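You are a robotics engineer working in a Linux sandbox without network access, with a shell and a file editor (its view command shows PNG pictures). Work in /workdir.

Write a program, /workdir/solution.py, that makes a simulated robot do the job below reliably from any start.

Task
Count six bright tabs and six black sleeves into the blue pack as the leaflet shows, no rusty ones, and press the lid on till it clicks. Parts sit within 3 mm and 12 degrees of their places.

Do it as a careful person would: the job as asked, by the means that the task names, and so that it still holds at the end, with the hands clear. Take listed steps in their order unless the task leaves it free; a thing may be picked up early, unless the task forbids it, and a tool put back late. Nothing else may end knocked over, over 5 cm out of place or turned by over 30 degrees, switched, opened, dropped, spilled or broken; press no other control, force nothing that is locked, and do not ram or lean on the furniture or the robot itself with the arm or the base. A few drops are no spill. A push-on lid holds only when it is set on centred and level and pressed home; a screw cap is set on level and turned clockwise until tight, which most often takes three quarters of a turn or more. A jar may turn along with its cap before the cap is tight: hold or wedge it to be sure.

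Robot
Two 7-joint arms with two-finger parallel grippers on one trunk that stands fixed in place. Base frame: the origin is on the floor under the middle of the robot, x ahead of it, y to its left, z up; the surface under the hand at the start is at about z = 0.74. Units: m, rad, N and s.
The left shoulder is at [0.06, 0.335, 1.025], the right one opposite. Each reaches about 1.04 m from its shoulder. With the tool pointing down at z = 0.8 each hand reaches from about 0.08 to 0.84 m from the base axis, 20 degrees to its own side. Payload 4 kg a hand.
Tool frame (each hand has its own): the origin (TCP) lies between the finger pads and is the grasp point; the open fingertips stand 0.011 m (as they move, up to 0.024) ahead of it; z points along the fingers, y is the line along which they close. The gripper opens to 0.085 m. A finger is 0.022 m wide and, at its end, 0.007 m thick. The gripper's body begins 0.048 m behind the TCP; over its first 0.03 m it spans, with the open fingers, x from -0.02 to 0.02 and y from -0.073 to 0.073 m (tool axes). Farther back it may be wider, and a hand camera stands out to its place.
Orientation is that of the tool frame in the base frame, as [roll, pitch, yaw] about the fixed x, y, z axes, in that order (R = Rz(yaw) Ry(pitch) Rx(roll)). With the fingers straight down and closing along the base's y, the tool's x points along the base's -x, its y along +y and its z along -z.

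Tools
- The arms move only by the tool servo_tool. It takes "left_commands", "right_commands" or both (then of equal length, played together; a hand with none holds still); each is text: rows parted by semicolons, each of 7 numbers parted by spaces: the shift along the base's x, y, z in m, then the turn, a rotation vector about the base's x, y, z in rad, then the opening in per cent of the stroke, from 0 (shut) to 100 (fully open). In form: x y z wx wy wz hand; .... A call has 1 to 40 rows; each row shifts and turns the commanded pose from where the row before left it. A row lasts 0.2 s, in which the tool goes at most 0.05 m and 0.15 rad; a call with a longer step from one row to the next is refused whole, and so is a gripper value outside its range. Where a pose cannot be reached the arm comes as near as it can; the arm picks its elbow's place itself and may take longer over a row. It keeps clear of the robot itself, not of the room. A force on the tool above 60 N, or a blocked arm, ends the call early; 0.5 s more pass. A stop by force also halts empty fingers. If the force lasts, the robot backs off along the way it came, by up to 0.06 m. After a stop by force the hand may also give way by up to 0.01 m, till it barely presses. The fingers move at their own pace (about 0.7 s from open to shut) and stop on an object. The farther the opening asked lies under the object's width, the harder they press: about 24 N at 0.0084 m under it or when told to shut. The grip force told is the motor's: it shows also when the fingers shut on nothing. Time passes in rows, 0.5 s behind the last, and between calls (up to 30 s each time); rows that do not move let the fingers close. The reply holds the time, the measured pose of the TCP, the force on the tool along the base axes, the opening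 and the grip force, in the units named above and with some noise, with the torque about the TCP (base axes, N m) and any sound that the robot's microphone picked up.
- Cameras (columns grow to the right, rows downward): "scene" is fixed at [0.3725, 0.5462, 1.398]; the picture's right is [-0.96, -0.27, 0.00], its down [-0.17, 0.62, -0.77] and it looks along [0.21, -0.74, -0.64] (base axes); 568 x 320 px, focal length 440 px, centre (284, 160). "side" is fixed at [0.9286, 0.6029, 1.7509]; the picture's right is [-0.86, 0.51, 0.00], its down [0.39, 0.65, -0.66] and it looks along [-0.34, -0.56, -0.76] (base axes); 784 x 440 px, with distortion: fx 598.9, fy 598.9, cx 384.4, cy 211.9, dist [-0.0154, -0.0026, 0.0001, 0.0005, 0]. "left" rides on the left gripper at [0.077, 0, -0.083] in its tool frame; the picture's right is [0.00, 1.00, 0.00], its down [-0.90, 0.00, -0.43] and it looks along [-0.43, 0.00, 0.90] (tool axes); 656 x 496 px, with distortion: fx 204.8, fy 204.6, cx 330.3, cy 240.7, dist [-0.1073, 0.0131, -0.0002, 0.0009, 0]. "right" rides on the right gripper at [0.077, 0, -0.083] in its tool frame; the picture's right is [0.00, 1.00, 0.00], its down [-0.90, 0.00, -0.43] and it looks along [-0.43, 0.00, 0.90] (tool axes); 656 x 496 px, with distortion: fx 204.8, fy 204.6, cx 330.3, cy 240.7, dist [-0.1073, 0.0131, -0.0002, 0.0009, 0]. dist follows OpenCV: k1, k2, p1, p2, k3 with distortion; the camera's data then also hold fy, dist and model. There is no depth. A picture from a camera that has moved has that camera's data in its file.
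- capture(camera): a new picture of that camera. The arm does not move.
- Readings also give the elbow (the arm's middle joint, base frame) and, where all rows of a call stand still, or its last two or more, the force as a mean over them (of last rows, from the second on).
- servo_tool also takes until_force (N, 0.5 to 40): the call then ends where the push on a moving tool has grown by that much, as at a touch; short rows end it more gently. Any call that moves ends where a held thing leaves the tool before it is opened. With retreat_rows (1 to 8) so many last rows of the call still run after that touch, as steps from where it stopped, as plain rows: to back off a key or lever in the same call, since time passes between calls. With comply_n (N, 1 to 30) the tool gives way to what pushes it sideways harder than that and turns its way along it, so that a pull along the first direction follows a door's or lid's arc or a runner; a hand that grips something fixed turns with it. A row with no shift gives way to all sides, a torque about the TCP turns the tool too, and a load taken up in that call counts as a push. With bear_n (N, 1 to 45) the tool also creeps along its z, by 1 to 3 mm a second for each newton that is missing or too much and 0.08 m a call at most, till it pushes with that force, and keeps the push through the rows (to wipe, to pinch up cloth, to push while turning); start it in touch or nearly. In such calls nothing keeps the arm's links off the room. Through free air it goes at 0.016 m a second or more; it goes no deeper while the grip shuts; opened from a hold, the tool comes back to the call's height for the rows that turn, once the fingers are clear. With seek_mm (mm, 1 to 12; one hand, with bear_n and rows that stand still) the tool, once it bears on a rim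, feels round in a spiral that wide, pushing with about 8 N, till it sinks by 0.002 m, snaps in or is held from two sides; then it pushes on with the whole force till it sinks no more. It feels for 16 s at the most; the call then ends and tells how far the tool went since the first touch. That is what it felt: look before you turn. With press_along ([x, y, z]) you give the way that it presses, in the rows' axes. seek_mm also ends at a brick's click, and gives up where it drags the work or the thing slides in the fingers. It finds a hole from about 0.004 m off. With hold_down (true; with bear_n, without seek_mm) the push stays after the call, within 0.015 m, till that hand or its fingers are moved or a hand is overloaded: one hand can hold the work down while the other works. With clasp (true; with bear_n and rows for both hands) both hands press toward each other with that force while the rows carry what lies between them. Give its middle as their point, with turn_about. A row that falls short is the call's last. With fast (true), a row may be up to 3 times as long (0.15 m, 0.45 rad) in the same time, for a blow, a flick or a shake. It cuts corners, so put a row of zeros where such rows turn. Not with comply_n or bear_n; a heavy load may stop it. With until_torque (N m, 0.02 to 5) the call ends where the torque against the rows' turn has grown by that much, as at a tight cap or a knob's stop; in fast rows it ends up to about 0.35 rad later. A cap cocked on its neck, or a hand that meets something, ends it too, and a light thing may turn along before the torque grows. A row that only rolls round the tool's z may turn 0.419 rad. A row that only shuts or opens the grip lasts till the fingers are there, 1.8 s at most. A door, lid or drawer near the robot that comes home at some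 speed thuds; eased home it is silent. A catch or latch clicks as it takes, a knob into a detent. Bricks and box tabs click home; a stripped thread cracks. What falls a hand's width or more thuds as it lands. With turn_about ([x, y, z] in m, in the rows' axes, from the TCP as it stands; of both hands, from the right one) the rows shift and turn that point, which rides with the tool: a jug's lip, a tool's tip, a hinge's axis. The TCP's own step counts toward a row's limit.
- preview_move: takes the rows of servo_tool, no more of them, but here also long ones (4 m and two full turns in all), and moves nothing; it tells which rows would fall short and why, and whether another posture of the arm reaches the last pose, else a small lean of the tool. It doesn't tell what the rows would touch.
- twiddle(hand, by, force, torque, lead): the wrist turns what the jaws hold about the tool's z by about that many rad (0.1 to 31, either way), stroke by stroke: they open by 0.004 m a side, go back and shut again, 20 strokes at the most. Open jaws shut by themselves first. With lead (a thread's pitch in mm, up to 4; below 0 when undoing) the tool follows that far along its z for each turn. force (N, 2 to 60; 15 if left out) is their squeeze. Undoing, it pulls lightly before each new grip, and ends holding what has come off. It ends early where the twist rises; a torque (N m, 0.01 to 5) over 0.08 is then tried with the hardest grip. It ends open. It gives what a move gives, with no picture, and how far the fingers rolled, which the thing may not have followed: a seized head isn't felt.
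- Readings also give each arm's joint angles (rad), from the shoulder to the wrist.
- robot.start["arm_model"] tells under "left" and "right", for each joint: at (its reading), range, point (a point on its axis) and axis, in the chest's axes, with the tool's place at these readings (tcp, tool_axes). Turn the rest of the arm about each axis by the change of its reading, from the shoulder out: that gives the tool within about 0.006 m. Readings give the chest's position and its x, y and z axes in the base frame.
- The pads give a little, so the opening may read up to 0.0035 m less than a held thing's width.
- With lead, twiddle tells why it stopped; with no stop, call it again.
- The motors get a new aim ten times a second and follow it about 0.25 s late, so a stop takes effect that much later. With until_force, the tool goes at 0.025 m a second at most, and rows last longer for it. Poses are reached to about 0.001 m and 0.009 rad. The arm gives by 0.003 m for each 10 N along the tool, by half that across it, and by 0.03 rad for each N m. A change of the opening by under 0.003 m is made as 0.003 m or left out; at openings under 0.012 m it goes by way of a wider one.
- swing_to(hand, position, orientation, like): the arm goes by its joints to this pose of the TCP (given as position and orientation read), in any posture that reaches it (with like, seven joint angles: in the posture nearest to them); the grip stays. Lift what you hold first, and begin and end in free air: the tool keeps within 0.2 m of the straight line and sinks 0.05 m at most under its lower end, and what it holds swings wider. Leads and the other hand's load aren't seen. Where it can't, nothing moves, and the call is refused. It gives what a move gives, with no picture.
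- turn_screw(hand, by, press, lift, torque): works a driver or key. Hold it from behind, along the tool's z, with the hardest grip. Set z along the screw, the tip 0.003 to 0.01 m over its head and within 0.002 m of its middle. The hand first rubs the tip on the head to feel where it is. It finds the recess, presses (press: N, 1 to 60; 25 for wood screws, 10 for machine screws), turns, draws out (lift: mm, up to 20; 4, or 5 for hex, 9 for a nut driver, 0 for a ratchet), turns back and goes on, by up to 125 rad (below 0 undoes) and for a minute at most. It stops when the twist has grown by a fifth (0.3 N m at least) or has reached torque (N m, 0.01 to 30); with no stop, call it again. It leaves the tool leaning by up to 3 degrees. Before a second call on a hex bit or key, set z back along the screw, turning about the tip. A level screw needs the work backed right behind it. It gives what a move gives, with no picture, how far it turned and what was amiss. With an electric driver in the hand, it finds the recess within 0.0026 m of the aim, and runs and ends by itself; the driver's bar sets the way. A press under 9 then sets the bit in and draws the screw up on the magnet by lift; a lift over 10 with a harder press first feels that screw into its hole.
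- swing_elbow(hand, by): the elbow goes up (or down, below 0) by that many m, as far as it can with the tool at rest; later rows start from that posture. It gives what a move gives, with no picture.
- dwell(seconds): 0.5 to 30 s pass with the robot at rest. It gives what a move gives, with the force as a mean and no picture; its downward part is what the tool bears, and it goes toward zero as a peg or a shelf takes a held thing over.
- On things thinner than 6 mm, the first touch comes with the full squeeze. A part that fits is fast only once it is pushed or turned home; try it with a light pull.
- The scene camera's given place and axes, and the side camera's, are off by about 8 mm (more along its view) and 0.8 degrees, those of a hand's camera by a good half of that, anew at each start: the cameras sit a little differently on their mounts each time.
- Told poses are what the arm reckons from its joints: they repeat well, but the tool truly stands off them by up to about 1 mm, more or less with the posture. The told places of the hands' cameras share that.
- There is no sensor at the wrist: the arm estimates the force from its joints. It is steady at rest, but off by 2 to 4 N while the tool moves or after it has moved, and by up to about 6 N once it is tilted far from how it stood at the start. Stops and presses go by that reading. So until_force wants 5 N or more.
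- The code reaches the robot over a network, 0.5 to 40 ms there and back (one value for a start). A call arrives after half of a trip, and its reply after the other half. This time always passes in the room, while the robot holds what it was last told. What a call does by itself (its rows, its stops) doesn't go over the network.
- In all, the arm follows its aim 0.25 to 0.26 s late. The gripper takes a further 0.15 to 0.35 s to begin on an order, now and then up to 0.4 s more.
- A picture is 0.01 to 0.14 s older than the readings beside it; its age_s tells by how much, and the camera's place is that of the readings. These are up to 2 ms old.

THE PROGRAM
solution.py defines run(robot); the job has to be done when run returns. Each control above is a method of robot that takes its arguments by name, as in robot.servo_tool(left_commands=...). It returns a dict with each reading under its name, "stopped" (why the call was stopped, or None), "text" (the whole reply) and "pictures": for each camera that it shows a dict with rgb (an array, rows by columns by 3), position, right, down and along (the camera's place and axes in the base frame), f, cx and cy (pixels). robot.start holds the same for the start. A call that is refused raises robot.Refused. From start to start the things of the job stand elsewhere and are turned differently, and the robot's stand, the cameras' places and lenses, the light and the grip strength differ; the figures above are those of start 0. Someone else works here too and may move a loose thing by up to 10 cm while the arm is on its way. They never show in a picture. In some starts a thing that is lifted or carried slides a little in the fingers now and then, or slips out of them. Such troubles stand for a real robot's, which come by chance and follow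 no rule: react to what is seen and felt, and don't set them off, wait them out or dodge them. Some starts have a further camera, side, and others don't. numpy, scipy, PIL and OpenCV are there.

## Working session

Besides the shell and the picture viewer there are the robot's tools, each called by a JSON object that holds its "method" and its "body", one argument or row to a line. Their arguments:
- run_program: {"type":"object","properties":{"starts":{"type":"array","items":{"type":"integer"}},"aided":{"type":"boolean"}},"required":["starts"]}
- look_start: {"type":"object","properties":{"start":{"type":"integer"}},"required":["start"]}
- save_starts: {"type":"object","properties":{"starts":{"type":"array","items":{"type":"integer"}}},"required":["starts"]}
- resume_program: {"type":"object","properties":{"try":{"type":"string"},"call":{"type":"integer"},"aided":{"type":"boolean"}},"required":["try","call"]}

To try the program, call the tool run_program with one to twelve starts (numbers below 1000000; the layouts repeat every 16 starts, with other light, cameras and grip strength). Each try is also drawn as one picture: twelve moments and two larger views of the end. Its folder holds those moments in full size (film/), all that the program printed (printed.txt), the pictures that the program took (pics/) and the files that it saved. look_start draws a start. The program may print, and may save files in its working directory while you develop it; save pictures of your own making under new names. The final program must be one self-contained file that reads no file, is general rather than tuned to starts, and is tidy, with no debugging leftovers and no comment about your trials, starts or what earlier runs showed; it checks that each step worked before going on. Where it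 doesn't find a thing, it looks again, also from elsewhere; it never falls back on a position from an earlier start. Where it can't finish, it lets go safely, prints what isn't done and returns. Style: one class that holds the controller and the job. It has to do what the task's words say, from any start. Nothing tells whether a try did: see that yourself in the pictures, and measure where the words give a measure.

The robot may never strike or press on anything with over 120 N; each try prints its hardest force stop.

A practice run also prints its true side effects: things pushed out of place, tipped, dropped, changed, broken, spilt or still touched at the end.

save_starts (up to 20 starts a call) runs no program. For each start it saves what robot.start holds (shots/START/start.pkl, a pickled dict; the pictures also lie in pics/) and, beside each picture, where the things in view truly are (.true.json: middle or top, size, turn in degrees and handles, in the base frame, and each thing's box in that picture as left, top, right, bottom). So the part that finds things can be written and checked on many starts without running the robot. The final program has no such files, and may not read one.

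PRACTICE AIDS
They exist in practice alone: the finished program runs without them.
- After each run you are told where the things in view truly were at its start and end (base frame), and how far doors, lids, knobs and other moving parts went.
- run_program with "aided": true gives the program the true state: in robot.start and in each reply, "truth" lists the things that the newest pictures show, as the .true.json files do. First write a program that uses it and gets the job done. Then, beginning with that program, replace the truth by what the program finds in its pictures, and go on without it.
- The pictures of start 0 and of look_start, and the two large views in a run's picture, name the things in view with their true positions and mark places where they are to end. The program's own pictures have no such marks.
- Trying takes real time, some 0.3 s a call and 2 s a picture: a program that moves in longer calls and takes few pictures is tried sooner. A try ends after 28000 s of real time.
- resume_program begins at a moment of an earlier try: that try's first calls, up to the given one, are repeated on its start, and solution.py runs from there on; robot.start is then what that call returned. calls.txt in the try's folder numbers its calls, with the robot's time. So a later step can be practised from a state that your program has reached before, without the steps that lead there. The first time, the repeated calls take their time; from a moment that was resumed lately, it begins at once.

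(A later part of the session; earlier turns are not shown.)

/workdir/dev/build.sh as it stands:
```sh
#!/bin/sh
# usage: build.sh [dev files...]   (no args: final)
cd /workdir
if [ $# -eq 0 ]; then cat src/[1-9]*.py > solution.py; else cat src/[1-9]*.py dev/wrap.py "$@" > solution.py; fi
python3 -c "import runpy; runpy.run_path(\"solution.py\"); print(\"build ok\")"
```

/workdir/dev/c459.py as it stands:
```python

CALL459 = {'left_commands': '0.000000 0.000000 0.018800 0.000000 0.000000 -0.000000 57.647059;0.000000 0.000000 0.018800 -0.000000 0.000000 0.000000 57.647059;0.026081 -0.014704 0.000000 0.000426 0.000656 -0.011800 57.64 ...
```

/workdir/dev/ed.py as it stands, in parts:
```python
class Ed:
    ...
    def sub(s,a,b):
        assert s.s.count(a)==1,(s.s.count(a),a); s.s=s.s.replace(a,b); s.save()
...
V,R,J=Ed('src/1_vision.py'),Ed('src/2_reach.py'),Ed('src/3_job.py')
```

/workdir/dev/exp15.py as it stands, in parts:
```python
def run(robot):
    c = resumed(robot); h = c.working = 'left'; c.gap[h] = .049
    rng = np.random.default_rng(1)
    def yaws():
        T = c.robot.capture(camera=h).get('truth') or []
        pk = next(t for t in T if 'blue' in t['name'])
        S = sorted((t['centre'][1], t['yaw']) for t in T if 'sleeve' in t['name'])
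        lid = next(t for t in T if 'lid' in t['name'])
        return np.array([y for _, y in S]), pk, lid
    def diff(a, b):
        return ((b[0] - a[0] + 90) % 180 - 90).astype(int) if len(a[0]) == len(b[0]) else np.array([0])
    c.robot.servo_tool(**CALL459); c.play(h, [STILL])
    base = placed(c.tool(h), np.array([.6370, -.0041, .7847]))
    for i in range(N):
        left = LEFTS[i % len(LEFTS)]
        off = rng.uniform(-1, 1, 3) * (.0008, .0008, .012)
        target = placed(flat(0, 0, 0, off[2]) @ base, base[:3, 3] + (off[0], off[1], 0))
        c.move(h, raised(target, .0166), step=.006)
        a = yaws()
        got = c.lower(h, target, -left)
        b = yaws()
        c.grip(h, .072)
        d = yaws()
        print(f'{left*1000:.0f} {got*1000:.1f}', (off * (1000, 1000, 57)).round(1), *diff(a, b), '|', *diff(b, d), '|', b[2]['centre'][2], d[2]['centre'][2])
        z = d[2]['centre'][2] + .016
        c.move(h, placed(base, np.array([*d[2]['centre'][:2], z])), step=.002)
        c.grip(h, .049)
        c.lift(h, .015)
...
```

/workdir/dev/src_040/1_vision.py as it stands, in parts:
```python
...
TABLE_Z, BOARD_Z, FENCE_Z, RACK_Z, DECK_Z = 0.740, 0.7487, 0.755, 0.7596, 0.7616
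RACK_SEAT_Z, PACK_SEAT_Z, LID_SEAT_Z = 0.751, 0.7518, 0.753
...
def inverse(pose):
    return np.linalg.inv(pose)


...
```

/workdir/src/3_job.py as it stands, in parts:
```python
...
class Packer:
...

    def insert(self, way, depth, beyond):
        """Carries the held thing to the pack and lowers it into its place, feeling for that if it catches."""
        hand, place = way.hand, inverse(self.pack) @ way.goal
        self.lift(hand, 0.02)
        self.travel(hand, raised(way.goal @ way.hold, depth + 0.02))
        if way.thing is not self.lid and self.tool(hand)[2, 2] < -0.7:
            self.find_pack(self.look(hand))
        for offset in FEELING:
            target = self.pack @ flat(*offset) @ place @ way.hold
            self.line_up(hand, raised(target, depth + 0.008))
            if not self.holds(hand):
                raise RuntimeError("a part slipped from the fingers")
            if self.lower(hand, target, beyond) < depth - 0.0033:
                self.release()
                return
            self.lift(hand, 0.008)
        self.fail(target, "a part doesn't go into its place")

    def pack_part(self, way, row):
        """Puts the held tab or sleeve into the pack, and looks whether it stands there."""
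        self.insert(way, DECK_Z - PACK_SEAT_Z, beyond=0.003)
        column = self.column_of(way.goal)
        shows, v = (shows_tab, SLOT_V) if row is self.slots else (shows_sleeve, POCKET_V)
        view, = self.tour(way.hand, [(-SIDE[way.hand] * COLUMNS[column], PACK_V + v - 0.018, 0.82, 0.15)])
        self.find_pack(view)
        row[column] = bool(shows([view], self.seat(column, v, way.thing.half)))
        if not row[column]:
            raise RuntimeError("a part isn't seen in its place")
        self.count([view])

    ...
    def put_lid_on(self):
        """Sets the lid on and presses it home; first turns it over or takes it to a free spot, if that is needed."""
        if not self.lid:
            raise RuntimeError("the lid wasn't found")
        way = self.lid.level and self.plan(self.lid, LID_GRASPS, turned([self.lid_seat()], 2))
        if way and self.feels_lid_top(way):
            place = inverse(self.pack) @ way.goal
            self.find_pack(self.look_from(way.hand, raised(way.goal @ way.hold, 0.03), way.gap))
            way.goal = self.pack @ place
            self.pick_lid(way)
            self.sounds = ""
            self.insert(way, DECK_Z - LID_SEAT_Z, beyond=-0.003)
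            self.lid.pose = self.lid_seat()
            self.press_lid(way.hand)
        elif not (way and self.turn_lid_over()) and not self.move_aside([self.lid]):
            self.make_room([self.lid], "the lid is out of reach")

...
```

{"method": "resume_program", "body": {
  "try": "041_start93",
  "call": 458,
  "aided": true
}}

```text
start 93: the program ran to its end; ended at 839 s after 164 calls; force stops 0; side effects: cp lid is still touched; picture: runs/047_start93/film.png
truly, at the start (base frame, m): bright steel tab middle [0.605, 0.232, 0.764], turned -84.0 degrees; black plastic sleeve middle [0.754, 0.088, 0.759], turned 129.0 degrees; bright steel tab middle [0.617, 0.125, 0.764], turned -84.0 degrees; black plastic sleeve middle [0.518, 0.024, 0.75], turned -90.0 degrees; bright steel tab middle [0.661, 0.184, 0.764], turned -84.0 degrees; black plastic sleeve middle [0.591, 0.09, 0.759], turned -39.0 degrees; black plastic sleeve middle [0.781, -0.238, 0.759], turned -12.0 degrees; bright steel tab middle [0.651, -0.171, 0.764], turned -84.0 degrees; bright steel tab middle [0.655, -0.207, 0.764], turned -84.0 degrees; black plastic sleeve middle [0.616, -0.206, 0.759], turned 94.0 degrees; black plastic sleeve middle [0.563, -0.173, 0.75], turned -64.0 degrees; bright steel tab middle [0.707, -0.219, 0.764], turned -84.0 degrees; clear pack lid middle [0.773, -0.097, 0.765], turned -105.0 degrees; rusty reject tab middle [0.613, 0.161, 0.764], turned -84.0 degrees; blue pack middle [0.637, -0.005, 0.755], turned -84.0 degrees; counting work board middle [0.667, -0.001, 0.75], turned -84.0 degrees
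truly, at the end (base frame, m): bright steel tab middle [0.65, 0.009, 0.765], turned -83.0 degrees; black plastic sleeve middle [0.617, 0.052, 0.762], turned 94.0 degrees; bright steel tab middle [0.647, 0.032, 0.765], turned -83.0 degrees; black plastic sleeve middle [0.622, 0.006, 0.762], turned -83.0 degrees; bright steel tab middle [0.644, 0.056, 0.765], turned -83.0 degrees; black plastic sleeve middle [0.62, 0.029, 0.762], turned -84.0 degrees; black plastic sleeve middle [0.631, -0.065, 0.762], turned 97.0 degrees; bright steel tab middle [0.655, -0.038, 0.765], turned -84.0 degrees; bright steel tab middle [0.653, -0.014, 0.765], turned -83.0 degrees; black plastic sleeve middle [0.625, -0.017, 0.762], turned 97.0 degrees; black plastic sleeve middle [0.628, -0.041, 0.762], turned -83.0 degrees; bright steel tab middle [0.659, -0.062, 0.765], turned -83.0 degrees; clear pack lid middle [0.637, -0.005, 0.784], turned -83.0 degrees; blue pack middle [0.637, -0.005, 0.755], turned -83.0 degrees; counting work board middle [0.667, -0.001, 0.75], turned -84.0 degrees; rusty reject tab middle [0.699, -0.148, 0.764], turned -84.0 degrees
2 2.0 [ 0.   0.7 -0.5] 0 -1 0 0 0 0 | 0 0 0 0 0 0 | 0.77 0.769
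4 3.2 [ 0.7 -0.3 -0.1] 0 0 0 0 0 0 | -1 0 -1 0 0 0 | 0.772 0.769
6 5.9 [ 0.5 -0.1  0.1] 0 0 0 0 0 0 | 0 0 0 0 0 0 | 0.774 0.769
2 2.3 [-0.8  0.4  0.1] 0 0 0 0 0 0 | 0 0 0 0 0 0 | 0.772 0.769
4 4.0 [-0.3  0.5 -0.3] 0 0 0 0 0 0 | 0 0 0 0 0 0 | 0.773 0.769
6 6.7 [-0.1 -0.6 -0.1] 0 0 -1 0 0 -1 | -1 0 0 0 -1 0 | 0.775 0.769
2 1.3 [-0.5 -0.4  0.3] 0 0 1 0 1 0 | 0 0 0 0 0 0 | 0.77 0.769
4 3.1 [-0.4 -0.   0.7] 0 0 0 0 0 0 | 0 0 0 0 0 0 | 0.772 0.769
6 8.0 [0.7 0.4 0.1] 1 1 0 0 0 0 | -1 0 0 0 0 -1 | 0.777 0.769
2 8.8 [-0.4 -0.5  0.6] 0 0 0 0 0 0 | 1 0 0 0 0 1 | 0.778 0.769
4 4.1 [ 0.  -0.6  0.2] 0 0 0 0 0 0 | 0 0 0 0 0 0 | 0.773 0.769
6 5.8 [0.4 0.2 0.6] 0 0 0 0 0 0 | 0 1 0 1 0 0 | 0.775 0.769
2 3.8 [-0.7  0.  -0.1] 0 0 0 -1 -1 0 | 0 0 0 0 0 0 | 0.773 0.771
4 3.6 [-0.7  0.2  0.5] 1 1 1 1 0 1 | 0 0 0 0 0 0 | 0.773 0.769
6 10.5 [ 0.1 -0.4  0.5] 0 0 0 0 0 0 | 0 0 0 0 -2 -4 | 0.778 0.769
2 1.8 [0.  0.  0.3] 0 0 0 -1 0 0 | 0 0 0 0 0 0 | 0.771 0.769
4 3.6 [-0.6  0.5  0.3] 0 0 0 1 1 0 | 0 0 0 0 0 0 | 0.772 0.769
6 6.3 [ 0.5 -0.5  0.4] 0 0 0 0 0 0 | 0 0 0 0 0 0 | 0.775 0.769
```

```bash
cd /workdir && sed -i 's/(.0008, .0008, .012)/(.0003, .0003, .003)/; s/^N = .*/N = 18; LEFTS = [.001, .001, .006]/' dev/exp15.py && sh dev/build.sh dev/st.py dev/c459.py dev/exp15.py
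```

```text
build ok
```

{"method": "resume_program", "body": {
  "try": "041_start93",
  "call": 458,
  "aided": true
}}

```text
start 93: the program ran to its end; ended at 841 s after 165 calls; force stops 0; side effects: cp lid is still touched; picture: runs/048_start93/film.png
truly, at the start (base frame, m): bright steel tab middle [0.605, 0.232, 0.764], turned -84.0 degrees; black plastic sleeve middle [0.754, 0.088, 0.759], turned 129.0 degrees; bright steel tab middle [0.617, 0.125, 0.764], turned -84.0 degrees; black plastic sleeve middle [0.518, 0.024, 0.75], turned -90.0 degrees; bright steel tab middle [0.661, 0.184, 0.764], turned -84.0 degrees; black plastic sleeve middle [0.591, 0.09, 0.759], turned -39.0 degrees; black plastic sleeve middle [0.781, -0.238, 0.759], turned -12.0 degrees; bright steel tab middle [0.651, -0.171, 0.764], turned -84.0 degrees; bright steel tab middle [0.655, -0.207, 0.764], turned -84.0 degrees; black plastic sleeve middle [0.616, -0.206, 0.759], turned 94.0 degrees; black plastic sleeve middle [0.563, -0.173, 0.75], turned -64.0 degrees; bright steel tab middle [0.707, -0.219, 0.764], turned -84.0 degrees; clear pack lid middle [0.773, -0.097, 0.765], turned -105.0 degrees; rusty reject tab middle [0.613, 0.161, 0.764], turned -84.0 degrees; blue pack middle [0.637, -0.005, 0.755], turned -84.0 degrees; counting work board middle [0.667, -0.001, 0.75], turned -84.0 degrees
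truly, at the end (base frame, m): bright steel tab middle [0.65, 0.009, 0.765], turned -84.0 degrees; black plastic sleeve middle [0.618, 0.053, 0.762], turned 93.0 degrees; bright steel tab middle [0.648, 0.033, 0.765], turned -84.0 degrees; black plastic sleeve middle [0.622, 0.006, 0.762], turned -84.0 degrees; bright steel tab middle [0.644, 0.055, 0.765], turned -84.0 degrees; black plastic sleeve middle [0.62, 0.029, 0.762], turned -84.0 degrees; black plastic sleeve middle [0.63, -0.064, 0.762], turned 96.0 degrees; bright steel tab middle [0.654, -0.038, 0.765], turned -84.0 degrees; bright steel tab middle [0.652, -0.015, 0.765], turned -84.0 degrees; black plastic sleeve middle [0.625, -0.017, 0.762], turned 96.0 degrees; black plastic sleeve middle [0.627, -0.041, 0.762], turned -87.0 degrees; bright steel tab middle [0.657, -0.061, 0.765], turned -84.0 degrees; clear pack lid middle [0.637, -0.004, 0.783], turned -84.0 degrees; blue pack middle [0.636, -0.004, 0.755], turned -84.0 degrees; counting work board middle [0.667, -0.001, 0.75], turned -84.0 degrees; rusty reject tab middle [0.699, -0.148, 0.764], turned -83.0 degrees
1 1.3 [ 0.   0.3 -0.1] 3 -5 0 -1 0 2 | 0 0 0 0 0 0 | 0.77 0.769
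1 0.5 [ 0.3 -0.1 -0. ] 0 0 0 0 0 0 | 0 0 0 0 0 0 | 0.769 0.769
6 5.9 [ 0.2 -0.1  0. ] 0 1 0 0 0 0 | 0 0 0 0 0 0 | 0.774 0.769
1 1.0 [-0.3  0.2  0. ] 0 0 0 0 0 0 | 0 0 0 0 0 0 | 0.77 0.769
1 9.0 [-0.1  0.2 -0.1] 0 -1 -1 0 -1 -1 | 0 0 0 0 0 0 | 0.778 0.769
6 5.3 [-0.  -0.2 -0. ] 0 0 0 0 0 0 | 0 0 0 0 0 0 | 0.774 0.769
1 1.3 [-0.2 -0.1  0.1] 0 1 0 0 0 0 | 0 0 0 0 0 0 | 0.769 0.769
1 0.4 [-0.1 -0.   0.2] 1 6 0 0 0 0 | 0 0 0 0 0 0 | 0.769 0.769
6 6.4 [0.3 0.1 0. ] 0 0 0 0 0 0 | 0 0 0 0 0 0 | 0.771 0.771
1 1.9 [-0.1 -0.2  0.2] 0 0 0 0 0 0 | 0 0 0 0 0 0 | 0.77 0.769
1 7.7 [ 0.  -0.2  0. ] 0 0 0 0 0 0 | 0 0 0 0 0 0 | 0.777 0.769
6 5.7 [0.2 0.1 0.1] 0 0 1 0 0 1 | 0 0 0 0 0 0 | 0.774 0.769
1 0.4 [-0.3  0.  -0. ] 0 -6 -1 -1 -1 -5 | 0 0 0 0 0 0 | 0.769 0.769
1 1.2 [-0.3  0.1  0.1] 0 -1 0 0 0 0 | 0 0 0 0 0 0 | 0.77 0.769
6 9.1 [ 0.1 -0.1  0.1] 0 0 0 0 0 0 | 0 1 0 1 1 1 | 0.778 0.769
1 9.8 [0.  0.  0.1] 0 0 0 0 0 0 | 0 0 0 0 0 0 | 0.778 0.769
1 0.8 [-0.2  0.2  0.1] 0 -1 0 -1 -1 0 | 0 0 0 0 0 0 | 0.77 0.769
6 5.4 [ 0.2 -0.2  0.1] 0 0 0 0 0 -1 | 0 0 0 0 0 0 | 0.774 0.769
```

```bash
cd /workdir && cat > solution.py <<'E'
def run(robot):
    print(robot.start['right_position'], robot.start['right_force'])
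E
```

```text
(no output)
```

{"method": "resume_program", "body": {
  "try": "042_start106",
  "call": 324
}}

```text
start 106: the program ran to its end; ended at 521 s after 0 calls; force stops 0; side effects: cp lid is still touched; picture: runs/049_start106/film.png
truly, at the start (base frame, m): black plastic sleeve middle [0.761, 0.104, 0.759], turned 126.0 degrees; black plastic sleeve middle [0.575, -0.004, 0.75], turned 178.0 degrees; bright steel tab middle [0.727, 0.078, 0.764], turned -94.0 degrees; black plastic sleeve middle [0.775, 0.022, 0.759], turned 129.0 degrees; black plastic sleeve middle [0.587, -0.336, 0.759], turned -50.0 degrees; bright steel tab middle [0.654, -0.27, 0.764], turned -94.0 degrees; bright steel tab middle [0.651, -0.306, 0.764], turned -94.0 degrees; black plastic sleeve middle [0.654, -0.205, 0.759], turned 48.0 degrees; black plastic sleeve middle [0.682, -0.426, 0.75], turned -119.0 degrees; bright steel tab middle [0.7, -0.327, 0.764], turned -94.0 degrees; clear pack lid middle [0.786, -0.21, 0.765], turned 86.0 degrees; rusty reject tab middle [0.705, -0.255, 0.764], turned -94.0 degrees; blue pack middle [0.67, -0.104, 0.755], turned -94.0 degrees; counting work board middle [0.7, -0.106, 0.75], turned -94.0 degrees
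truly, at the end (base frame, m): bright steel tab middle [0.684, -0.071, 0.765], turned -94.0 degrees; black plastic sleeve middle [0.658, -0.068, 0.762], turned 89.0 degrees; bright steel tab middle [0.683, -0.094, 0.765], turned -93.0 degrees; black plastic sleeve middle [0.657, -0.092, 0.762], turned -93.0 degrees; bright steel tab middle [0.686, -0.047, 0.765], turned -94.0 degrees; black plastic sleeve middle [0.659, -0.046, 0.762], turned -95.0 degrees; black plastic sleeve middle [0.652, -0.162, 0.762], turned 86.0 degrees; bright steel tab middle [0.679, -0.141, 0.765], turned -94.0 degrees; bright steel tab middle [0.681, -0.117, 0.765], turned -94.0 degrees; black plastic sleeve middle [0.655, -0.116, 0.762], turned 84.0 degrees; black plastic sleeve middle [0.654, -0.139, 0.762], turned -105.0 degrees; bright steel tab middle [0.678, -0.164, 0.765], turned -94.0 degrees; clear pack lid middle [0.669, -0.104, 0.771], turned 86.0 degrees; blue pack middle [0.669, -0.105, 0.755], turned -94.0 degrees; counting work board middle [0.7, -0.106, 0.75], turned -94.0 degrees; rusty reject tab middle [0.705, -0.255, 0.764], turned -94.0 degrees
[0.6688, -0.104, 0.7877] [-0.4, 0.2, 0.2]
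```

```bash
cd /workdir && cat dev/ed.py && python3 - <<'E'
exec(open('/workdir/dev/ed.py').read())
J.sub('''    def insert(self, way, depth, beyond):
        """Carries the held thing to the pack and lowers it into its place, feeling for that if it catches."""
        hand, place = way.hand, inverse(self.pack) @ way.goal
''','''    def insert(self, way, beyond):
        """Carries the held thing to the pack and lowers it into its place, feeling for that if it catches."""
        hand, place, depth = way.hand, inverse(self.pack) @ way.goal, DECK_Z - PACK_SEAT_Z
''')
J.sub("self.insert(way, DECK_Z - PACK_SEAT_Z, beyond=0.003)","self.insert(way, beyond=0.003)")
J.sub("self.insert(way, DECK_Z - LID_SEAT_Z, beyond=-0.003)","self.insert(way, beyond=-0.0045)  # it sinks the rest of the way freely, so as not to jolt the parts")
E
diff src/3_job.py dev/src_v1/3_job.py; sh dev/build.sh dev/main.py; cat dev/show.sh dev/show2.sh dev/summ.py
```

```text
class Ed:
    def __init__(s,p): s.p='/workdir/'+p; s.s=open(s.p).read()
    def sub(s,a,b):
        assert s.s.count(a)==1,(s.s.count(a),a); s.s=s.s.replace(a,b); s.save()
    def between(s,a,b,new):
        i=s.s.index(a); j=s.s.index(b,i+1) if b else len(s.s); s.s=s.s[:i]+new+s.s[j:]; s.save()
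    def save(s): open(s.p,'w').write(s.s)
V,R,J=Ed('src/1_vision.py'),Ed('src/2_reach.py'),Ed('src/3_job.py')
3d2
< # Stops for pictures over a hand's half of the board: distance from the middle, v, z and the wrist's twist.
6c5
< BACKWARD_LOOK = [(0.09, -0.03, 0.82, 3.6)]
---
> CLOSE_LOOKS = [(0.09, -0.03, 0.82, 3.6)]
10,15d8
< # Offsets along and across the pack at which a part that catches is tried.
< FEELING = np.array([(0, 0), (1, 0), (-1, 0), (0, 1), (0, -1), (2, 0), (-2, 0), (0, 2), (0, -2), (1, 1), (-1, -1),
<                     (1, -1), (-1, 1), (3, 0), (-3, 0), (4, 0), (-4, 0)]) * 0.0015
< WORKING_ROOM, STROKE = 0.07, 0.034
< MOST_STEPS, MOST_SETBACKS = 120, 20
< 
23,27c16,17
<         self.working = None    # the hand that is out over the table
<         self.carrying = None   # the plan for the thing that it holds
<         self.failed = []       # tool poses that didn't work out
<         self.misses = []       # poses of things that the fingers didn't get
<         self.sounds, self.last_stroke, self.random = "", np.eye(4), np.random.default_rng(0)
---
>         self.working = None
>         self.sounds = ""
29c19
<         self.board = self.pack = self.lid = self.fallen_tab = self.last_tab = self.first_stock = None
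---
>         self.board = self.pack = self.lid = None
40,47d29
<     def fail(self, pose, trouble):
<         """Gives up a step, noting the tool's pose so that another is preferred next time."""
<         self.failed.append(pose)
<         raise RuntimeError(trouble)
< 
<     def missed(self, thing):
<         return sum(distance(thing.pose, miss) < 0.006 for miss in self.misses)
< 
49c31
<         """Plays rows of shifts and turns; tells why they were stopped, if they were."""
---
>         """Plays rows of shifts and turns; tells whether they all ran."""
56,75c38,39
<                 break
<         return self.state["stopped"]
< 
<     def swing(self, hand, pose, joints):
<         self.state = self.robot.swing_to(hand=hand, position=pose[:3, 3].tolist(), like=joints.tolist(),
<                                          orientation=Rotation.from_matrix(pose[:3, :3]).as_euler("xyz").tolist())
< 
<     def elbow_room(self, hand):
<         """How far an elbow is from the wall beside the board, once it is known where that is."""
<         return ELBOW_U - apply(inverse(self.board), self.state[hand + "_elbow"])[0] if self.correction else np.inf
< 
<     def follow(self, hand, poses):
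<         """Goes along some poses in stretches too short for the elbow to reach the wall, and tucks it in between."""
<         rows, stopped = rows_along(poses), None
<         while np.any(rows) and not stopped:
<             count = max(np.sum(np.cumsum(np.abs(rows) @ ELBOW_SWING) < self.elbow_room(hand)), 1)
<             stopped, rows = self.play(hand, rows[:count]), rows[count:]
<             if (room := self.elbow_room(hand)) < 0.06:
<                 self.swing(hand, self.tool(hand), self.state[hand + "_joint angles"] + (0.09 - room) * ELBOW_IN)
<         return stopped
---
>                 return False
>         return True
80,84c44,49
<             stopped = self.follow(hand, route(hand, [self.tool(hand), *targets], step))
<             if stopped and self.carrying and not self.holds(hand):
<                 raise RuntimeError("a part slipped from the fingers")
<             if stopped:
<                 self.fail(targets[-1], f"the {hand} arm was stopped on its way")
---
>             poses = [self.tool(hand)]
>             for target in targets:
>                 poses += path(hand, poses[-1], target, step)
>             rows = [np.r_[(b - a)[:3, 3], turn_of(b @ inverse(a))] for a, b in zip(poses, poses[1:])]
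>             if not self.play(hand, rows + [np.zeros(6)]):
>                 raise RuntimeError(f"the {hand} arm was stopped on its way")
89c54
<         self.fail(targets[-1], f"the {hand} arm fell short")
---
>         raise RuntimeError(f"the {hand} arm fell short")
91c56
<     def travel(self, hand, target, margin=0.0):
---
>     def travel(self, hand, target):
96,101c61
<         level = max([DECK_Z + 0.018] + [top_of(thing) for thing in self.loose_things()]) + 0.05 + margin
<         above = [raised(pose, max(level - pose[2, 3], 0)) for pose in (self.tool(hand), target)]
<         boxes, fixed = hand_boxes(self.gap[hand]), fixtures(self.board)
<         room = [clearance(pose, boxes, fixed) for pose in route(hand, above, 0.035)]
<         if min(room) < min(room[0], room[-1], 0):
<             above[1:1] = [placed(pose, np.array([0.55, SIDE[hand] * 0.15, 0.9])) for pose in above]
---
>         above = [raised(pose, 0.83 - pose[2, 3]) for pose in (self.tool(hand), target) if pose[2, 3] < 0.83]
105,106c65,66
<         """Brings an arm to rest in front of its shoulder, with its elbow up; by its joints if rows don't do."""
<         rest = flat(*REST * (1, SIDE[hand], 1), SIDE[hand] * np.pi / 2) @ DOWN
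---
>         """Brings an arm to rest in front of its shoulder, open and with its elbow up."""
>         rest = flat(0.40, SIDE[hand] * 0.27, 1.0, SIDE[hand] * np.pi / 2) @ DOWN
108,111c68
<             if not self.attempt(lambda: self.travel(hand, rest)):
<                 here = self.tool(hand)
<                 self.follow(hand, route(hand, [here, raised(here, REST[2] - here[2, 3])], 0.02))
<                 self.swing(hand, rest, ELBOW_UP)
---
>             self.travel(hand, rest)
113,114c70,72
<         if np.abs(self.state[hand + "_joint angles"] - ELBOW_UP).max() > 0.5:
<             self.swing(hand, rest, ELBOW_UP)
---
>         if np.abs(np.subtract(self.state[hand + "_joint angles"], ELBOW_UP)).max() > 0.5:
>             self.state = self.robot.swing_to(hand=hand, position=rest[:3, 3].tolist(), like=ELBOW_UP,
>                                              orientation=Rotation.from_matrix(rest[:3, :3]).as_euler("xyz").tolist())
123c81
<             self.play(hand, [np.r_[miss, np.zeros(4)], STILL])
---
>             self.play(hand, [np.r_[miss, np.zeros(4)], np.zeros(6)])
129c87
<         self.play(hand, [(0, 0, -depth / count, 0, 0, 0)] * count + [STILL], until_force=6)
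---
>         self.play(hand, [(0, 0, -depth / count, 0, 0, 0)] * count + [np.zeros(6)], until_force=6)
132,134d89
<     def bear(self, hand, rows, force):
<         self.play(hand, rows, bear_n=force, press_along=[0, 0, -1])
< 
140c95
<         self.play(hand, [STILL] * 3)
---
>         self.play(hand, np.zeros((3, 6)))
142,143c97,99
<     def holds(self, hand):
<         return self.state[hand + "_grasp_force"] > 3 and self.state[hand + "_finger_gap"] > 0.0004
---
>     def holds(self, hand, thing):
>         width = self.state[hand + "_finger_gap"]
>         return max(2 * thing.half[1] - 0.0045, 0.0003) < width < 2 * thing.half[1] + 0.004
156,160d111
<     def look_from(self, hand, pose, gap):
<         self.gap[hand] = gap
<         self.travel(hand, pose)
<         return self.look(hand)
< 
162,180c113,119
<         side = SIDE[hand]
<         poses = [self.board @ flat(-side * u, v, z, np.pi / 2 + side * twist) @ DOWN for u, v, z, twist in stops]
<         return [self.look_from(hand, within_reach(hand, pose), OPEN) for pose in poses]
< 
<     def look_round(self, pose, stops):
<         """Views of a place by the nearer hand, from stops given by height and the wrist's twist."""
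<         hand = "left" if pose[1, 3] > 0 else "right"
<         u, v, _ = np.minimum(apply(inverse(self.board), pose[:3, 3]), (0.33, 0.1, 1))
<         return self.tour(hand, [(-SIDE[hand] * u, v, *stop) for stop in stops])
< 
<     def look_down_on(self, thing, preferred):
<         """A close view from right above a thing, with the preferred hand if it can; None if neither can."""
<         effort, options = self.judge(None, OPEN), []
<         for hand, yaw, lean, z in product(SIDE, ALL_ROUND, (-0.2, -0.33), (0.797, 0.812)):
<             pose = aimed((0, 0, z), yaw, lean, gap=OPEN)
<             pose[:2, 3] += (thing.pose[:3, 3] - apply(pose, self.camera[hand]))[:2]
<             options.append((effort(hand, pose) + 2 * (hand != preferred) + 100 * z, hand, pose))
<         cost, hand, pose = min(options, key=lambda option: option[0])
<         return self.look_from(hand, pose, OPEN) if cost < np.inf else None
---
>         """Views from stops over the hand's half of the board, each as distance from the middle, v, z and twist."""
>         side, views = SIDE[hand], []
>         self.gap[hand] = OPEN
>         for u, v, z, twist in stops:
>             self.travel(hand, within_reach(hand, self.board @ flat(-side * u, v, z, np.pi / 2 + side * twist) @ DOWN))
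>             views.append(self.look(hand))
>         return views
186,187c125
<         spots = [spot_board(make_view(picture)) for picture in self.robot.start["pictures"].values()]
<         score, self.board = max(spots, key=lambda spot: spot[0])
---
>         spots = [spot_board(make_view(picture)) for picture in self.state["pictures"].values()]
191,195c129,132
<             if score < 0.6:
<                 above = flat(x, SIDE[hand] * 0.15, 1.0, SIDE[hand] * 0.3) @ DOWN
<                 spots.append(spot_board(self.look_from(hand, above, OPEN)))
<                 score, self.board = max(spots, key=lambda spot: spot[0])
<         score, self.board = spot_board(self.tour("left", SURVEY[:1])[0])
---
>             if max(score for score, _ in spots) < 0.6:
>                 self.travel(hand, flat(x, SIDE[hand] * 0.15, 1.0, SIDE[hand] * 0.3) @ DOWN)
>                 spots.append(spot_board(self.look(hand)))
>         score, self.board = max(spots, key=lambda spot: spot[0])
201,202c138,141
<         views = []
<         for stops in (SURVEY + BACKWARD_LOOK, WIDER_SURVEY):
---
>         views = self.tour(hand, SURVEY[:1])
>         if not self.correction:
>             self.board = spot_board(views[0])[1]
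>         for stops in (SURVEY[1:] + CLOSE_LOOKS, WIDER_SURVEY):
206c145
<             result = calibrate(views, mount, views[0].gap)
---
>             result = calibrate(views, mount, views[0].gap, self.board)
214,303c153,166
<     def take_stock(self):
<         """Looks over the whole work place, and again from elsewhere while something is missing."""
<         if not self.correction:
<             self.find_board()
<         hands, views = sorted(SIDE, key=lambda hand: hand != self.working), []
<         for hand in hands:
<             views += self.tour(hand, SURVEY) if hand in self.correction else self.calibrate_camera(hand)
<         told, views = views, registered(views, self.board)
<         if np.mean([0 < distance(view.pose, other.pose) < 0.004 for view, other in zip(views, told)]) < 0.4:
<             self.correction, self.first_stock, self.last_tab = {}, None, None
<             raise RuntimeError("the work board isn't where it was")
<         self.lid, sleeves = None, self.sleeves
<         for hand in (*reversed(hands), None):
<             self.look_for_lid(views)
<             self.count(views)
<             found = [self.lid, self.list_sleeves(views, sleeves), self.list_tabs(views)]
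<             if all(found) or not hand:
<                 break
<             views += registered(self.tour(hand, WIDER_SURVEY), self.board)
<         if not self.first_stock:
<             self.first_stock = SimpleNamespace(views=views, things=deepcopy(self.loose_things()))
< 
<     def count(self, views):
<         """Strikes from the tally the packed parts that some views show to be missing, unless the lid may hide them."""
<         if not self.filled() or self.lid and clearance(self.lid.pose, own_box(self.lid), self.packed_things()) > 0.02:
<             for column in range(len(COLUMNS)):
<                 self.slots[column] &= shows_tab(views, self.seat(column, SLOT_V, TAB_HALF)) is not False
<                 self.pockets[column] &= shows_sleeve(views, self.seat(column, POCKET_V, SLEEVE_HALF)) is not False
< 
<     def list_tabs(self, views):
<         """Finds the tabs that aren't packed, doubting those that the fingers missed; tells whether there are enough.
< 
<         A lost tab that doesn't show is sought where the last one was picked up.
<         """
<         self.tabs, self.fallen_tab = [tab for tab in find_tabs(views, self.board) if self.missed(tab) < 2], None
<         missing = self.slots.count(False) - sum(not tab.rusty for tab in self.tabs)
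<         if missing <= 0 or not self.last_tab:
<             return missing <= 0
<         empty = [self.seat(column, SLOT_V, TAB_HALF) for column, full in enumerate(self.slots) if not full]
<         seats = [seat for seat in empty if shows_tab(views, seat)]
<         fallen = find_fallen_tabs(views, self.first_stock, self.board, self.loose_things(), seats)
<         fallen.append(SimpleNamespace(pose=self.last_tab.pose, half=TAB_HALF, share=0.25))
<         likeliest = max(fallen, key=lambda tab: tab.share / (1 + self.missed(tab) ** 2))
<         if any(likeliest.pose is seat for seat in seats):
<             self.slots[self.column_of(likeliest.pose)] = True
<             return self.list_tabs(views)
<         self.fallen_tab, likeliest.seen_flat = likeliest, False
<         return likeliest.share > 0.3
< 
<     def list_sleeves(self, views, earlier):
<         """Finds the sleeves that aren't packed; tells whether there are enough."""
<         self.sleeves = []
<         for sleeve in find_sleeves([without_things(view, self.packed_things()) for view in views], self.board):
<             column = self.column_of(sleeve.pose)
<             if upright(sleeve) and distance(sleeve.pose, self.seat(column, POCKET_V, SLEEVE_HALF)) < 0.003:
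<                 self.pockets[column] = True
<                 continue
<             self.sleeves.append(sleeve)
<             sleeve.awkward = not upright(sleeve)
<             same = [other for other in earlier if not upright(other) and distance(other.pose, sleeve.pose) < 0.11]
<             if same and not upright(sleeve):
<                 sleeve.pose = facing(sleeve.pose, same[0].pose[:3, 2])
<         return len(self.sleeves) >= self.pockets.count(False)
< 
<     def look_for_lid(self, views):
<         """Looks closely at the places where the lid may be, till it is found; adds to the views."""
<         for guess in guess_lid(views, self.board) + [self.lid_seat()]:
<             if not self.lid:
<                 close = self.look_round(guess, [(0.86, 0.4), (0.84, 1.6)])
<                 self.lid = find_lid(close, guess, self.board)
<                 views += registered(close, self.board)
< 
<     def find_pack(self, view):
<         """Corrects the pack's pose, which has some play in its nest, from a close view."""
<         seen = sight(without_things(view, self.packed_things()), self.pack, PACK_EDGES)
< truncated lines 283-712 >
...ind_flat_tab(views, self.board, tab.pose, 0.016 if tab.seen_flat else 0.006):
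<             if seen.rusty:
<                 self.misses.append(tab.pose)
<                 raise RuntimeError("the tab that lies loose is a rusty one")
<             tab.pose, tab.seen_flat = seen.pose, True
<             if way := self.plan(tab, OVERHANG_GRASPS, self.next_seat(tab, self.slots, SLOT_V)):
<                 self.pick(way)
<                 self.fallen_tab, self.last_tab = None, tab
<                 self.pack_part(way, self.slots)
<             elif way := self.plan_slide(tab) or self.plan_clearing(tab):
<                 self.slide(way)
<         elif tab.seen_flat:
<             raise RuntimeError("the fallen tab isn't where it was")
<         elif way := self.plan_tipping(tab):
<             self.pick(way)
<             self.set_down(way)
<             self.take_stock()
<         elif way := self.plan_clearing(tab):
<             self.slide(way)
<             self.take_stock()
<         return bool(way)
---
>         self.pick(way, tab)
>         self.tabs = [other for other in self.tabs if other is not tab]
>         self.insert(way, tab, DECK_Z - PACK_SEAT_Z)
>         self.inspect(way.hand, self.column_of(way.goal))
>         self.slots[self.column_of(way.goal)] = True
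657,658c300,304
<     def pack_sleeve(self):
<         """Packs a standing sleeve whose oval is plain from above; else fetches an awkward one to a free spot.
---
>     def inspect(self, hand, column):
>         side = SIDE[hand]
>         self.gap[hand] = 0.05
>         self.travel(hand, within_reach(hand, self.pack @ flat(COLUMNS[column] + side * 0.025, -0.025, 0.82, np.pi / 2 + side * 0.4) @ DOWN))
>         return self.look(hand)
660,678c306,343
<         Sleeves that have fallen onto the pack come first, while there is still room for the fingers.
<         """
<         def way_in(sleeve):
<             return self.plan(sleeve, SLEEVE_GRASPS, self.next_seat(sleeve, self.pockets, POCKET_V))
< 
<         sleeves = self.sleeves[:self.pockets.count(False)]
<         sleeves = [sleeve for sleeve in sleeves
<                    if within(apply(inverse(self.pack), sleeve.pose[:3, 3]), (0, 0), DECK_HALF, 0.01)] or sleeves
<         way = self.easiest(way_in(sleeve) for sleeve in sleeves if not sleeve.awkward)
<         if not way:
<             if not self.move_aside(sorted(sleeves, key=upright, reverse=True)):
<                 self.make_room(sleeves, "no sleeve was found within reach")
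<             return
<         sleeve = way.thing
<         view = self.look_down_on(sleeve, way.hand)
<         seen = view and self.refit(sleeve, view)
<         if seen:
<             sleeve.pose = seen.pose
<         way = seen and seen.share > 0.88 and way_in(sleeve)
---
>     def look_down_on(self, sleeve):
>         """Measures which way a standing sleeve's oval lies, with a camera right above it."""
>         effort, options = self.judge(None, OPEN), []
>         for hand, yaw, lean in product(SIDE, np.arange(16) * np.pi / 8, (-0.2, -0.33)):
>             pose = aimed((0, 0, 0.797), yaw, lean, gap=OPEN)
>             pose[:2, 3] += (sleeve.pose[:3, 3] - apply(pose, self.camera[hand]))[:2]
>             options.append((effort(hand, pose) + (hand != self.working), hand, pose))
>         cost, hand, pose = min(options, key=lambda option: option[0])
>         if cost < np.inf:
>             self.gap[hand] = OPEN
>             self.travel(hand, pose)
>             self.refit(sleeve, self.look(hand), turn=True)
> 
>     def refit(self, sleeve, view, turn=False):
>         """Corrects a sleeve's pose from a close view."""
>         foot = sleeve.pose[:3, 3] - UP * SLEEVE_HALF[2 if sleeve.standing else 1]
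>         if sleeve.standing:
>             seen = fit_standing([view], foot)
>         else:
>             seen = fit_lying([view], foot, yaw_of(sleeve.pose @ inverse(LYING)))
>         if seen.share < 0.6 or distance(seen.pose, sleeve.pose) > 0.005:
>             raise RuntimeError("a sleeve isn't where it was")
>         sleeve.pose[:2, 3] = seen.pose[:2, 3]
>         if turn or not sleeve.standing:
>             sleeve.pose[:3, :3] = seen.pose[:3, :3]
> 
>     def pick_sleeve(self, way, sleeve):
>         self.gap[way.hand] = 0.03
>         self.refit(sleeve, self.hover(way, sleeve.pose, 0.04))
>         self.grip(way.hand, way.gap)
>         self.pick(way, sleeve)
> 
>     def pack_sleeve(self):
>         if not self.sleeves:
>             raise RuntimeError("no more sleeves were found")
>         goals = self.next_seats(self.pockets, POCKET_V, SLEEVE_HALF)
>         ways = [(self.plan(sleeve, SLEEVE_GRASPS, goals, 0.015), sleeve) for sleeve in self.sleeves if sleeve.standing]
>         way, sleeve = min([pair for pair in ways if pair[0]], key=lambda pair: pair[0].cost + 2 * (pair[0].hand != self.working), default=(None, None))
680c345
<             sleeve.awkward = True
---
>             self.prepare_sleeve()
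682,686c347,383
<         self.pick_sleeve(way)
<         if self.state[way.hand + "_finger_gap"] > 2 * SLEEVE_HALF[1] + 0.00095:
<             raise RuntimeError("a sleeve isn't held across its narrow side")
<         self.sleeves = [other for other in self.sleeves if other is not sleeve]
<         self.pack_part(way, self.pockets)
---
>         if self.working not in (None, way.hand):
>             self.park(self.working)
>         self.working = way.hand
>         self.look_down_on(sleeve)
>         way = self.plan(sleeve, SLEEVE_GRASPS, goals, 0.015)
>         if way:
>             self.pick_sleeve(way, sleeve)
>             self.sleeves = [other for other in self.sleeves if other is not sleeve]
>             self.insert(way, sleeve, DECK_Z - PACK_SEAT_Z)
>             self.inspect(way.hand, self.column_of(way.goal))
>             self.pockets[self.column_of(way.goal)] = True
> 
>     def prepare_sleeve(self):
>         """Fetches a sleeve that can't go straight into the pack to a free spot, or stands it up there."""
>         for sleeve in sorted(self.sleeves, key=lambda found: not found.standing):
>             upright = dict.fromkeys(SIDE, turned(self.free_spots(sleeve, SLEEVE_HALF[2]), 12))
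>             way = self.plan(sleeve, FETCH_GRASPS if sleeve.standing else RAISING_GRASPS, upright, 0.018)
>             if not way and not sleeve.standing:
>                 effort = self.judge(sleeve, 0.018)
>                 spots = [spot @ LYING for spot in turned(self.free_spots(sleeve, SLEEVE_HALF[1]), 12)]
>                 ease = [min(effort(hand, spot @ hold) for hand in SIDE for hold in RAISING_GRASPS) for spot in spots]
>                 way = self.plan(sleeve, LYING_GRASPS, dict.fromkeys(SIDE, [spots[i] for i in np.argsort(ease)[:12]]), 0.018)
>             if way:
>                 self.pick_sleeve(way, sleeve)
>                 self.set_down(way, sleeve)
>                 sleeve.standing = way.goal[2, 2] > 0.5
>                 return
>         raise RuntimeError("no sleeve is within reach")
> 
>     def pick_lid(self, way):
>         self.gap[way.hand] = way.gap
>         views = [self.hover(way, self.lid.pose, height) for height in (0.07, 0.035)]
>         seen = find_lid(views, self.lid.pose, self.board)
>         if not seen or distance(seen.pose, self.lid.pose) > 0.008:
>             raise RuntimeError("the lid isn't where it was")
>         self.lid = seen
>         self.pick(way, self.lid)
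689d385
<         """Sets the lid on and presses it home; first turns it over or takes it to a free spot, if that is needed."""
692,696c388,389
<         way = self.lid.level and self.plan(self.lid, LID_GRASPS, turned([self.lid_seat()], 2))
<         if way and self.feels_lid_top(way):
<             place = inverse(self.pack) @ way.goal
<             self.find_pack(self.look_from(way.hand, raised(way.goal @ way.hold, 0.03), way.gap))
<             way.goal = self.pack @ place
---
>         way = self.plan(self.lid, LID_GRASPS, dict.fromkeys(SIDE, turned([self.pack @ flat(0, 0, LID_SEAT_Z + LID_HALF[2])], 2)), 0.072)
>         if way:
699,700c392
<             self.insert(way, beyond=-0.0045)  # it sinks the rest of the way freely, so as not to jolt the parts
<             self.lid.pose = self.lid_seat()
---
>             self.insert(way, self.lid, DECK_Z - LID_SEAT_Z)
702,721c394,399
<         elif not (way and self.turn_lid_over()) and not self.move_aside([self.lid]):
<             self.make_room([self.lid], "the lid is out of reach")
< 
<     def feels_lid_top(self, way):
<         """Tells by a touch with shut fingers whether the lid lies the right way up."""
<         inside = self.lid.pose @ way.hold @ frame((0, 0, -0.012))
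<         self.approach(way.hand, raised(inside, 0.008), 0)
<         met = self.lower(way.hand, inside, step=0.002) > LID_HALF[2] / 3
<         self.lift(way.hand, 0.03)
<         return met
< 
<     def turn_lid_over(self):
<         """Stands the lid on one end, so far past upright that it tips onto its rim; tells whether it could."""
<         goals = [spot @ TIPPING @ flat(0, 0, 0, yaw) for spot in self.lid_spots() for yaw in (0, np.pi)]
<         if way := self.plan(self.lid, LID_END_GRASPS, goals):
<             self.pick_lid(way)
<             self.move(way.hand, raised(self.tool(way.hand), 0.19), raised(way.goal @ way.hold, 0.09))
<             self.set_down(way)
<             self.take_stock()
<         return bool(way)
---
>             return
>         way = self.plan(self.lid, LID_FETCH_GRASPS, dict.fromkeys(SIDE, turned(self.free_spots(self.lid, LID_HALF[2]), 2)), 0.072)
>         if not way:
>             raise RuntimeError("the lid is out of reach")
>         self.pick_lid(way)
>         self.set_down(way, self.lid)
724d401
<         """Presses on the lid's middle with shut fingers till it clicks; if it doesn't, eases it off the nest's rim."""
726,761c403,411
<         top = within_reach(hand, self.lid_seat() @ aimed(UP * LID_HALF[2], np.pi / 2 * (1 + SIDE[hand])))
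<         for nudge in (0, -0.001, 0.001):
<             self.move(hand, raised(top, 0.012))
<             if self.lower(hand, top, beyond=0.004) > 0.005:
<                 raise RuntimeError("the lid sits too high to be pressed")
<             if nudge:
<                 self.bear(hand, [np.r_[nudge * self.pack[:3, 1], 0, 0, 0]] * 3, 5)
<             for force in (15, 30, 45):
<                 self.bear(hand, [STILL] * 10, force)
<                 self.closed = "snap" in self.sounds or "click" in self.sounds
<                 if self.closed:
<                     break
<             self.lift(hand, 0.03)
<             if self.closed:
<                 return
<         raise RuntimeError("the lid didn't click")
< 
<     def step(self):
<         if self.fallen_tab and self.rescue_tab():
<             return
<         if not all(self.slots):
<             self.pack_tab()
<         elif not all(self.pockets):
<             self.pack_sleeve()
<         else:
<             self.put_lid_on()
< 
<     def attempt(self, *actions):
<         """Does some actions in turn; tells whether they all worked out."""
<         try:
<             for action in actions:
<                 action()
<         except (RuntimeError, ValueError, LookupError, cv2.error, self.robot.Refused) as trouble:
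<             print(f"Setback: {trouble}.")
<             return False
<         return True
---
>         top = within_reach(hand, self.pack @ aimed((0, 0, LID_SEAT_Z + 2 * LID_HALF[2]), np.pi / 2 * (1 + SIDE[hand])))
>         self.move(hand, raised(top, 0.008))
>         self.lower(hand, top, beyond=0.004)
>         for force in (15, 30, 45):
>             self.play(hand, np.zeros((8, 6)), bear_n=force, press_along=[0, 0, -1])
>             if "snap" in self.sounds or "click" in self.sounds:
>                 self.closed = True
>                 break
>         self.lift(hand, 0.03)
764,777c414,436
<         """Packs step by step; after a setback it lets go and takes stock again."""
<         worked, setbacks = False, 0
<         for _ in range(MOST_STEPS):
<             worked = self.attempt(self.step) if worked else self.attempt(self.let_go, self.take_stock)
<             setbacks += not worked
<             if self.closed or setbacks > MOST_SETBACKS:
<                 break
<         if not any(self.attempt(self.let_go) for _ in range(3)):
<             print("Not done: the hands aren't clear.")
<         if self.closed:
<             print("Done: six tabs and six sleeves are packed, and the lid clicked.")
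<         else:
<             print(f"Not done: {self.slots.count(False)} tabs and {self.pockets.count(False)} sleeves are missing "
<                   "from the pack, and the lid isn't pressed on.")
---
>         self.find_board()
>         self.take_stock([view for hand in SIDE for view in self.calibrate_camera(hand)])
>         setbacks = 0
>         for _ in range(40):
>             try:
>                 if not all(self.slots):
>                     self.pack_tab()
>                 elif not all(self.pockets):
>                     self.pack_sleeve()
>                 elif not self.closed:
>                     self.put_lid_on()
>                 else:
>                     break
>             except RuntimeError as trouble:
>                 print(trouble)
>                 setbacks += 1
>                 if self.working:
>                     self.grip(self.working, min(self.state[self.working + "_finger_gap"] + 0.01, OPEN))
>                     self.lift(self.working, 0.04)
>                 self.take_stock()
>                 if setbacks > 4:
>                     break
>         self.park(self.working)
build ok
#!/bin/sh
grep -n -v '^  #' runs/$1/log.txt | grep -v ':> \(step\|pack_part\|park\|tour\|refit\|look_for\|let_go\|take_stock\|insert\|set_down\)' | cut -c1-${2:-150}
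#!/bin/sh
# recovery-only log
grep -n -v '^  #' runs/$1/log.txt | sed -n '/!!/,$p' | grep -v ':> \(step\|pack_part\|park\|tour\|refit\|look_for\|let_go\|take_stock\|insert\|set_down\|rescue\|look_down\)' | grep -v '= refit\|= dropped' | sed 's/\(= stock [bR]* [01]*\).*fallen/\1/; s/ L1.00//g; s/ s0.00//; s/\.[0-9],/,/g' | awk '/= left/{printf " [%s]", $3; next} /> slide/{sub(/^[0-9]*:/,""); printf " %s", $0; next} {printf "\n%s", substr($0,1,130)}END{print ""}' | grep -v 'pick.*lean\([0-9]*\)/\1 .*,76[34],y\|= packed' | awk '{k=$0; sub(/^[0-9]*:/,"",k); gsub(/ s[0-9.]*/,"",k); if(!(k in seen)||k~/dropped|slipped/)print; seen[k]=1}'
import json,glob,pickle
for s in range(16):
    th={}
    for f in sorted(glob.glob(f'shots/{s}/pics/*.true.json')):
        for t in json.load(open(f))['things']:
            th[(t['name'],tuple(t['centre']))]=t
    d=pickle.load(open(f'shots/{s}/start.pkl','rb'))
    print('==',s,list(d['pictures']),d['left_position'],d['right_position'],d['chest position'], {c:(p['rgb'].shape,p['f']) for c,p in d['pictures'].items()})
    for k in sorted(th):
        t=th[k]; print('   ',t['name'],t['centre'],t['size'],t['yaw'],t['tilt'],t['foot_top_z'])
```

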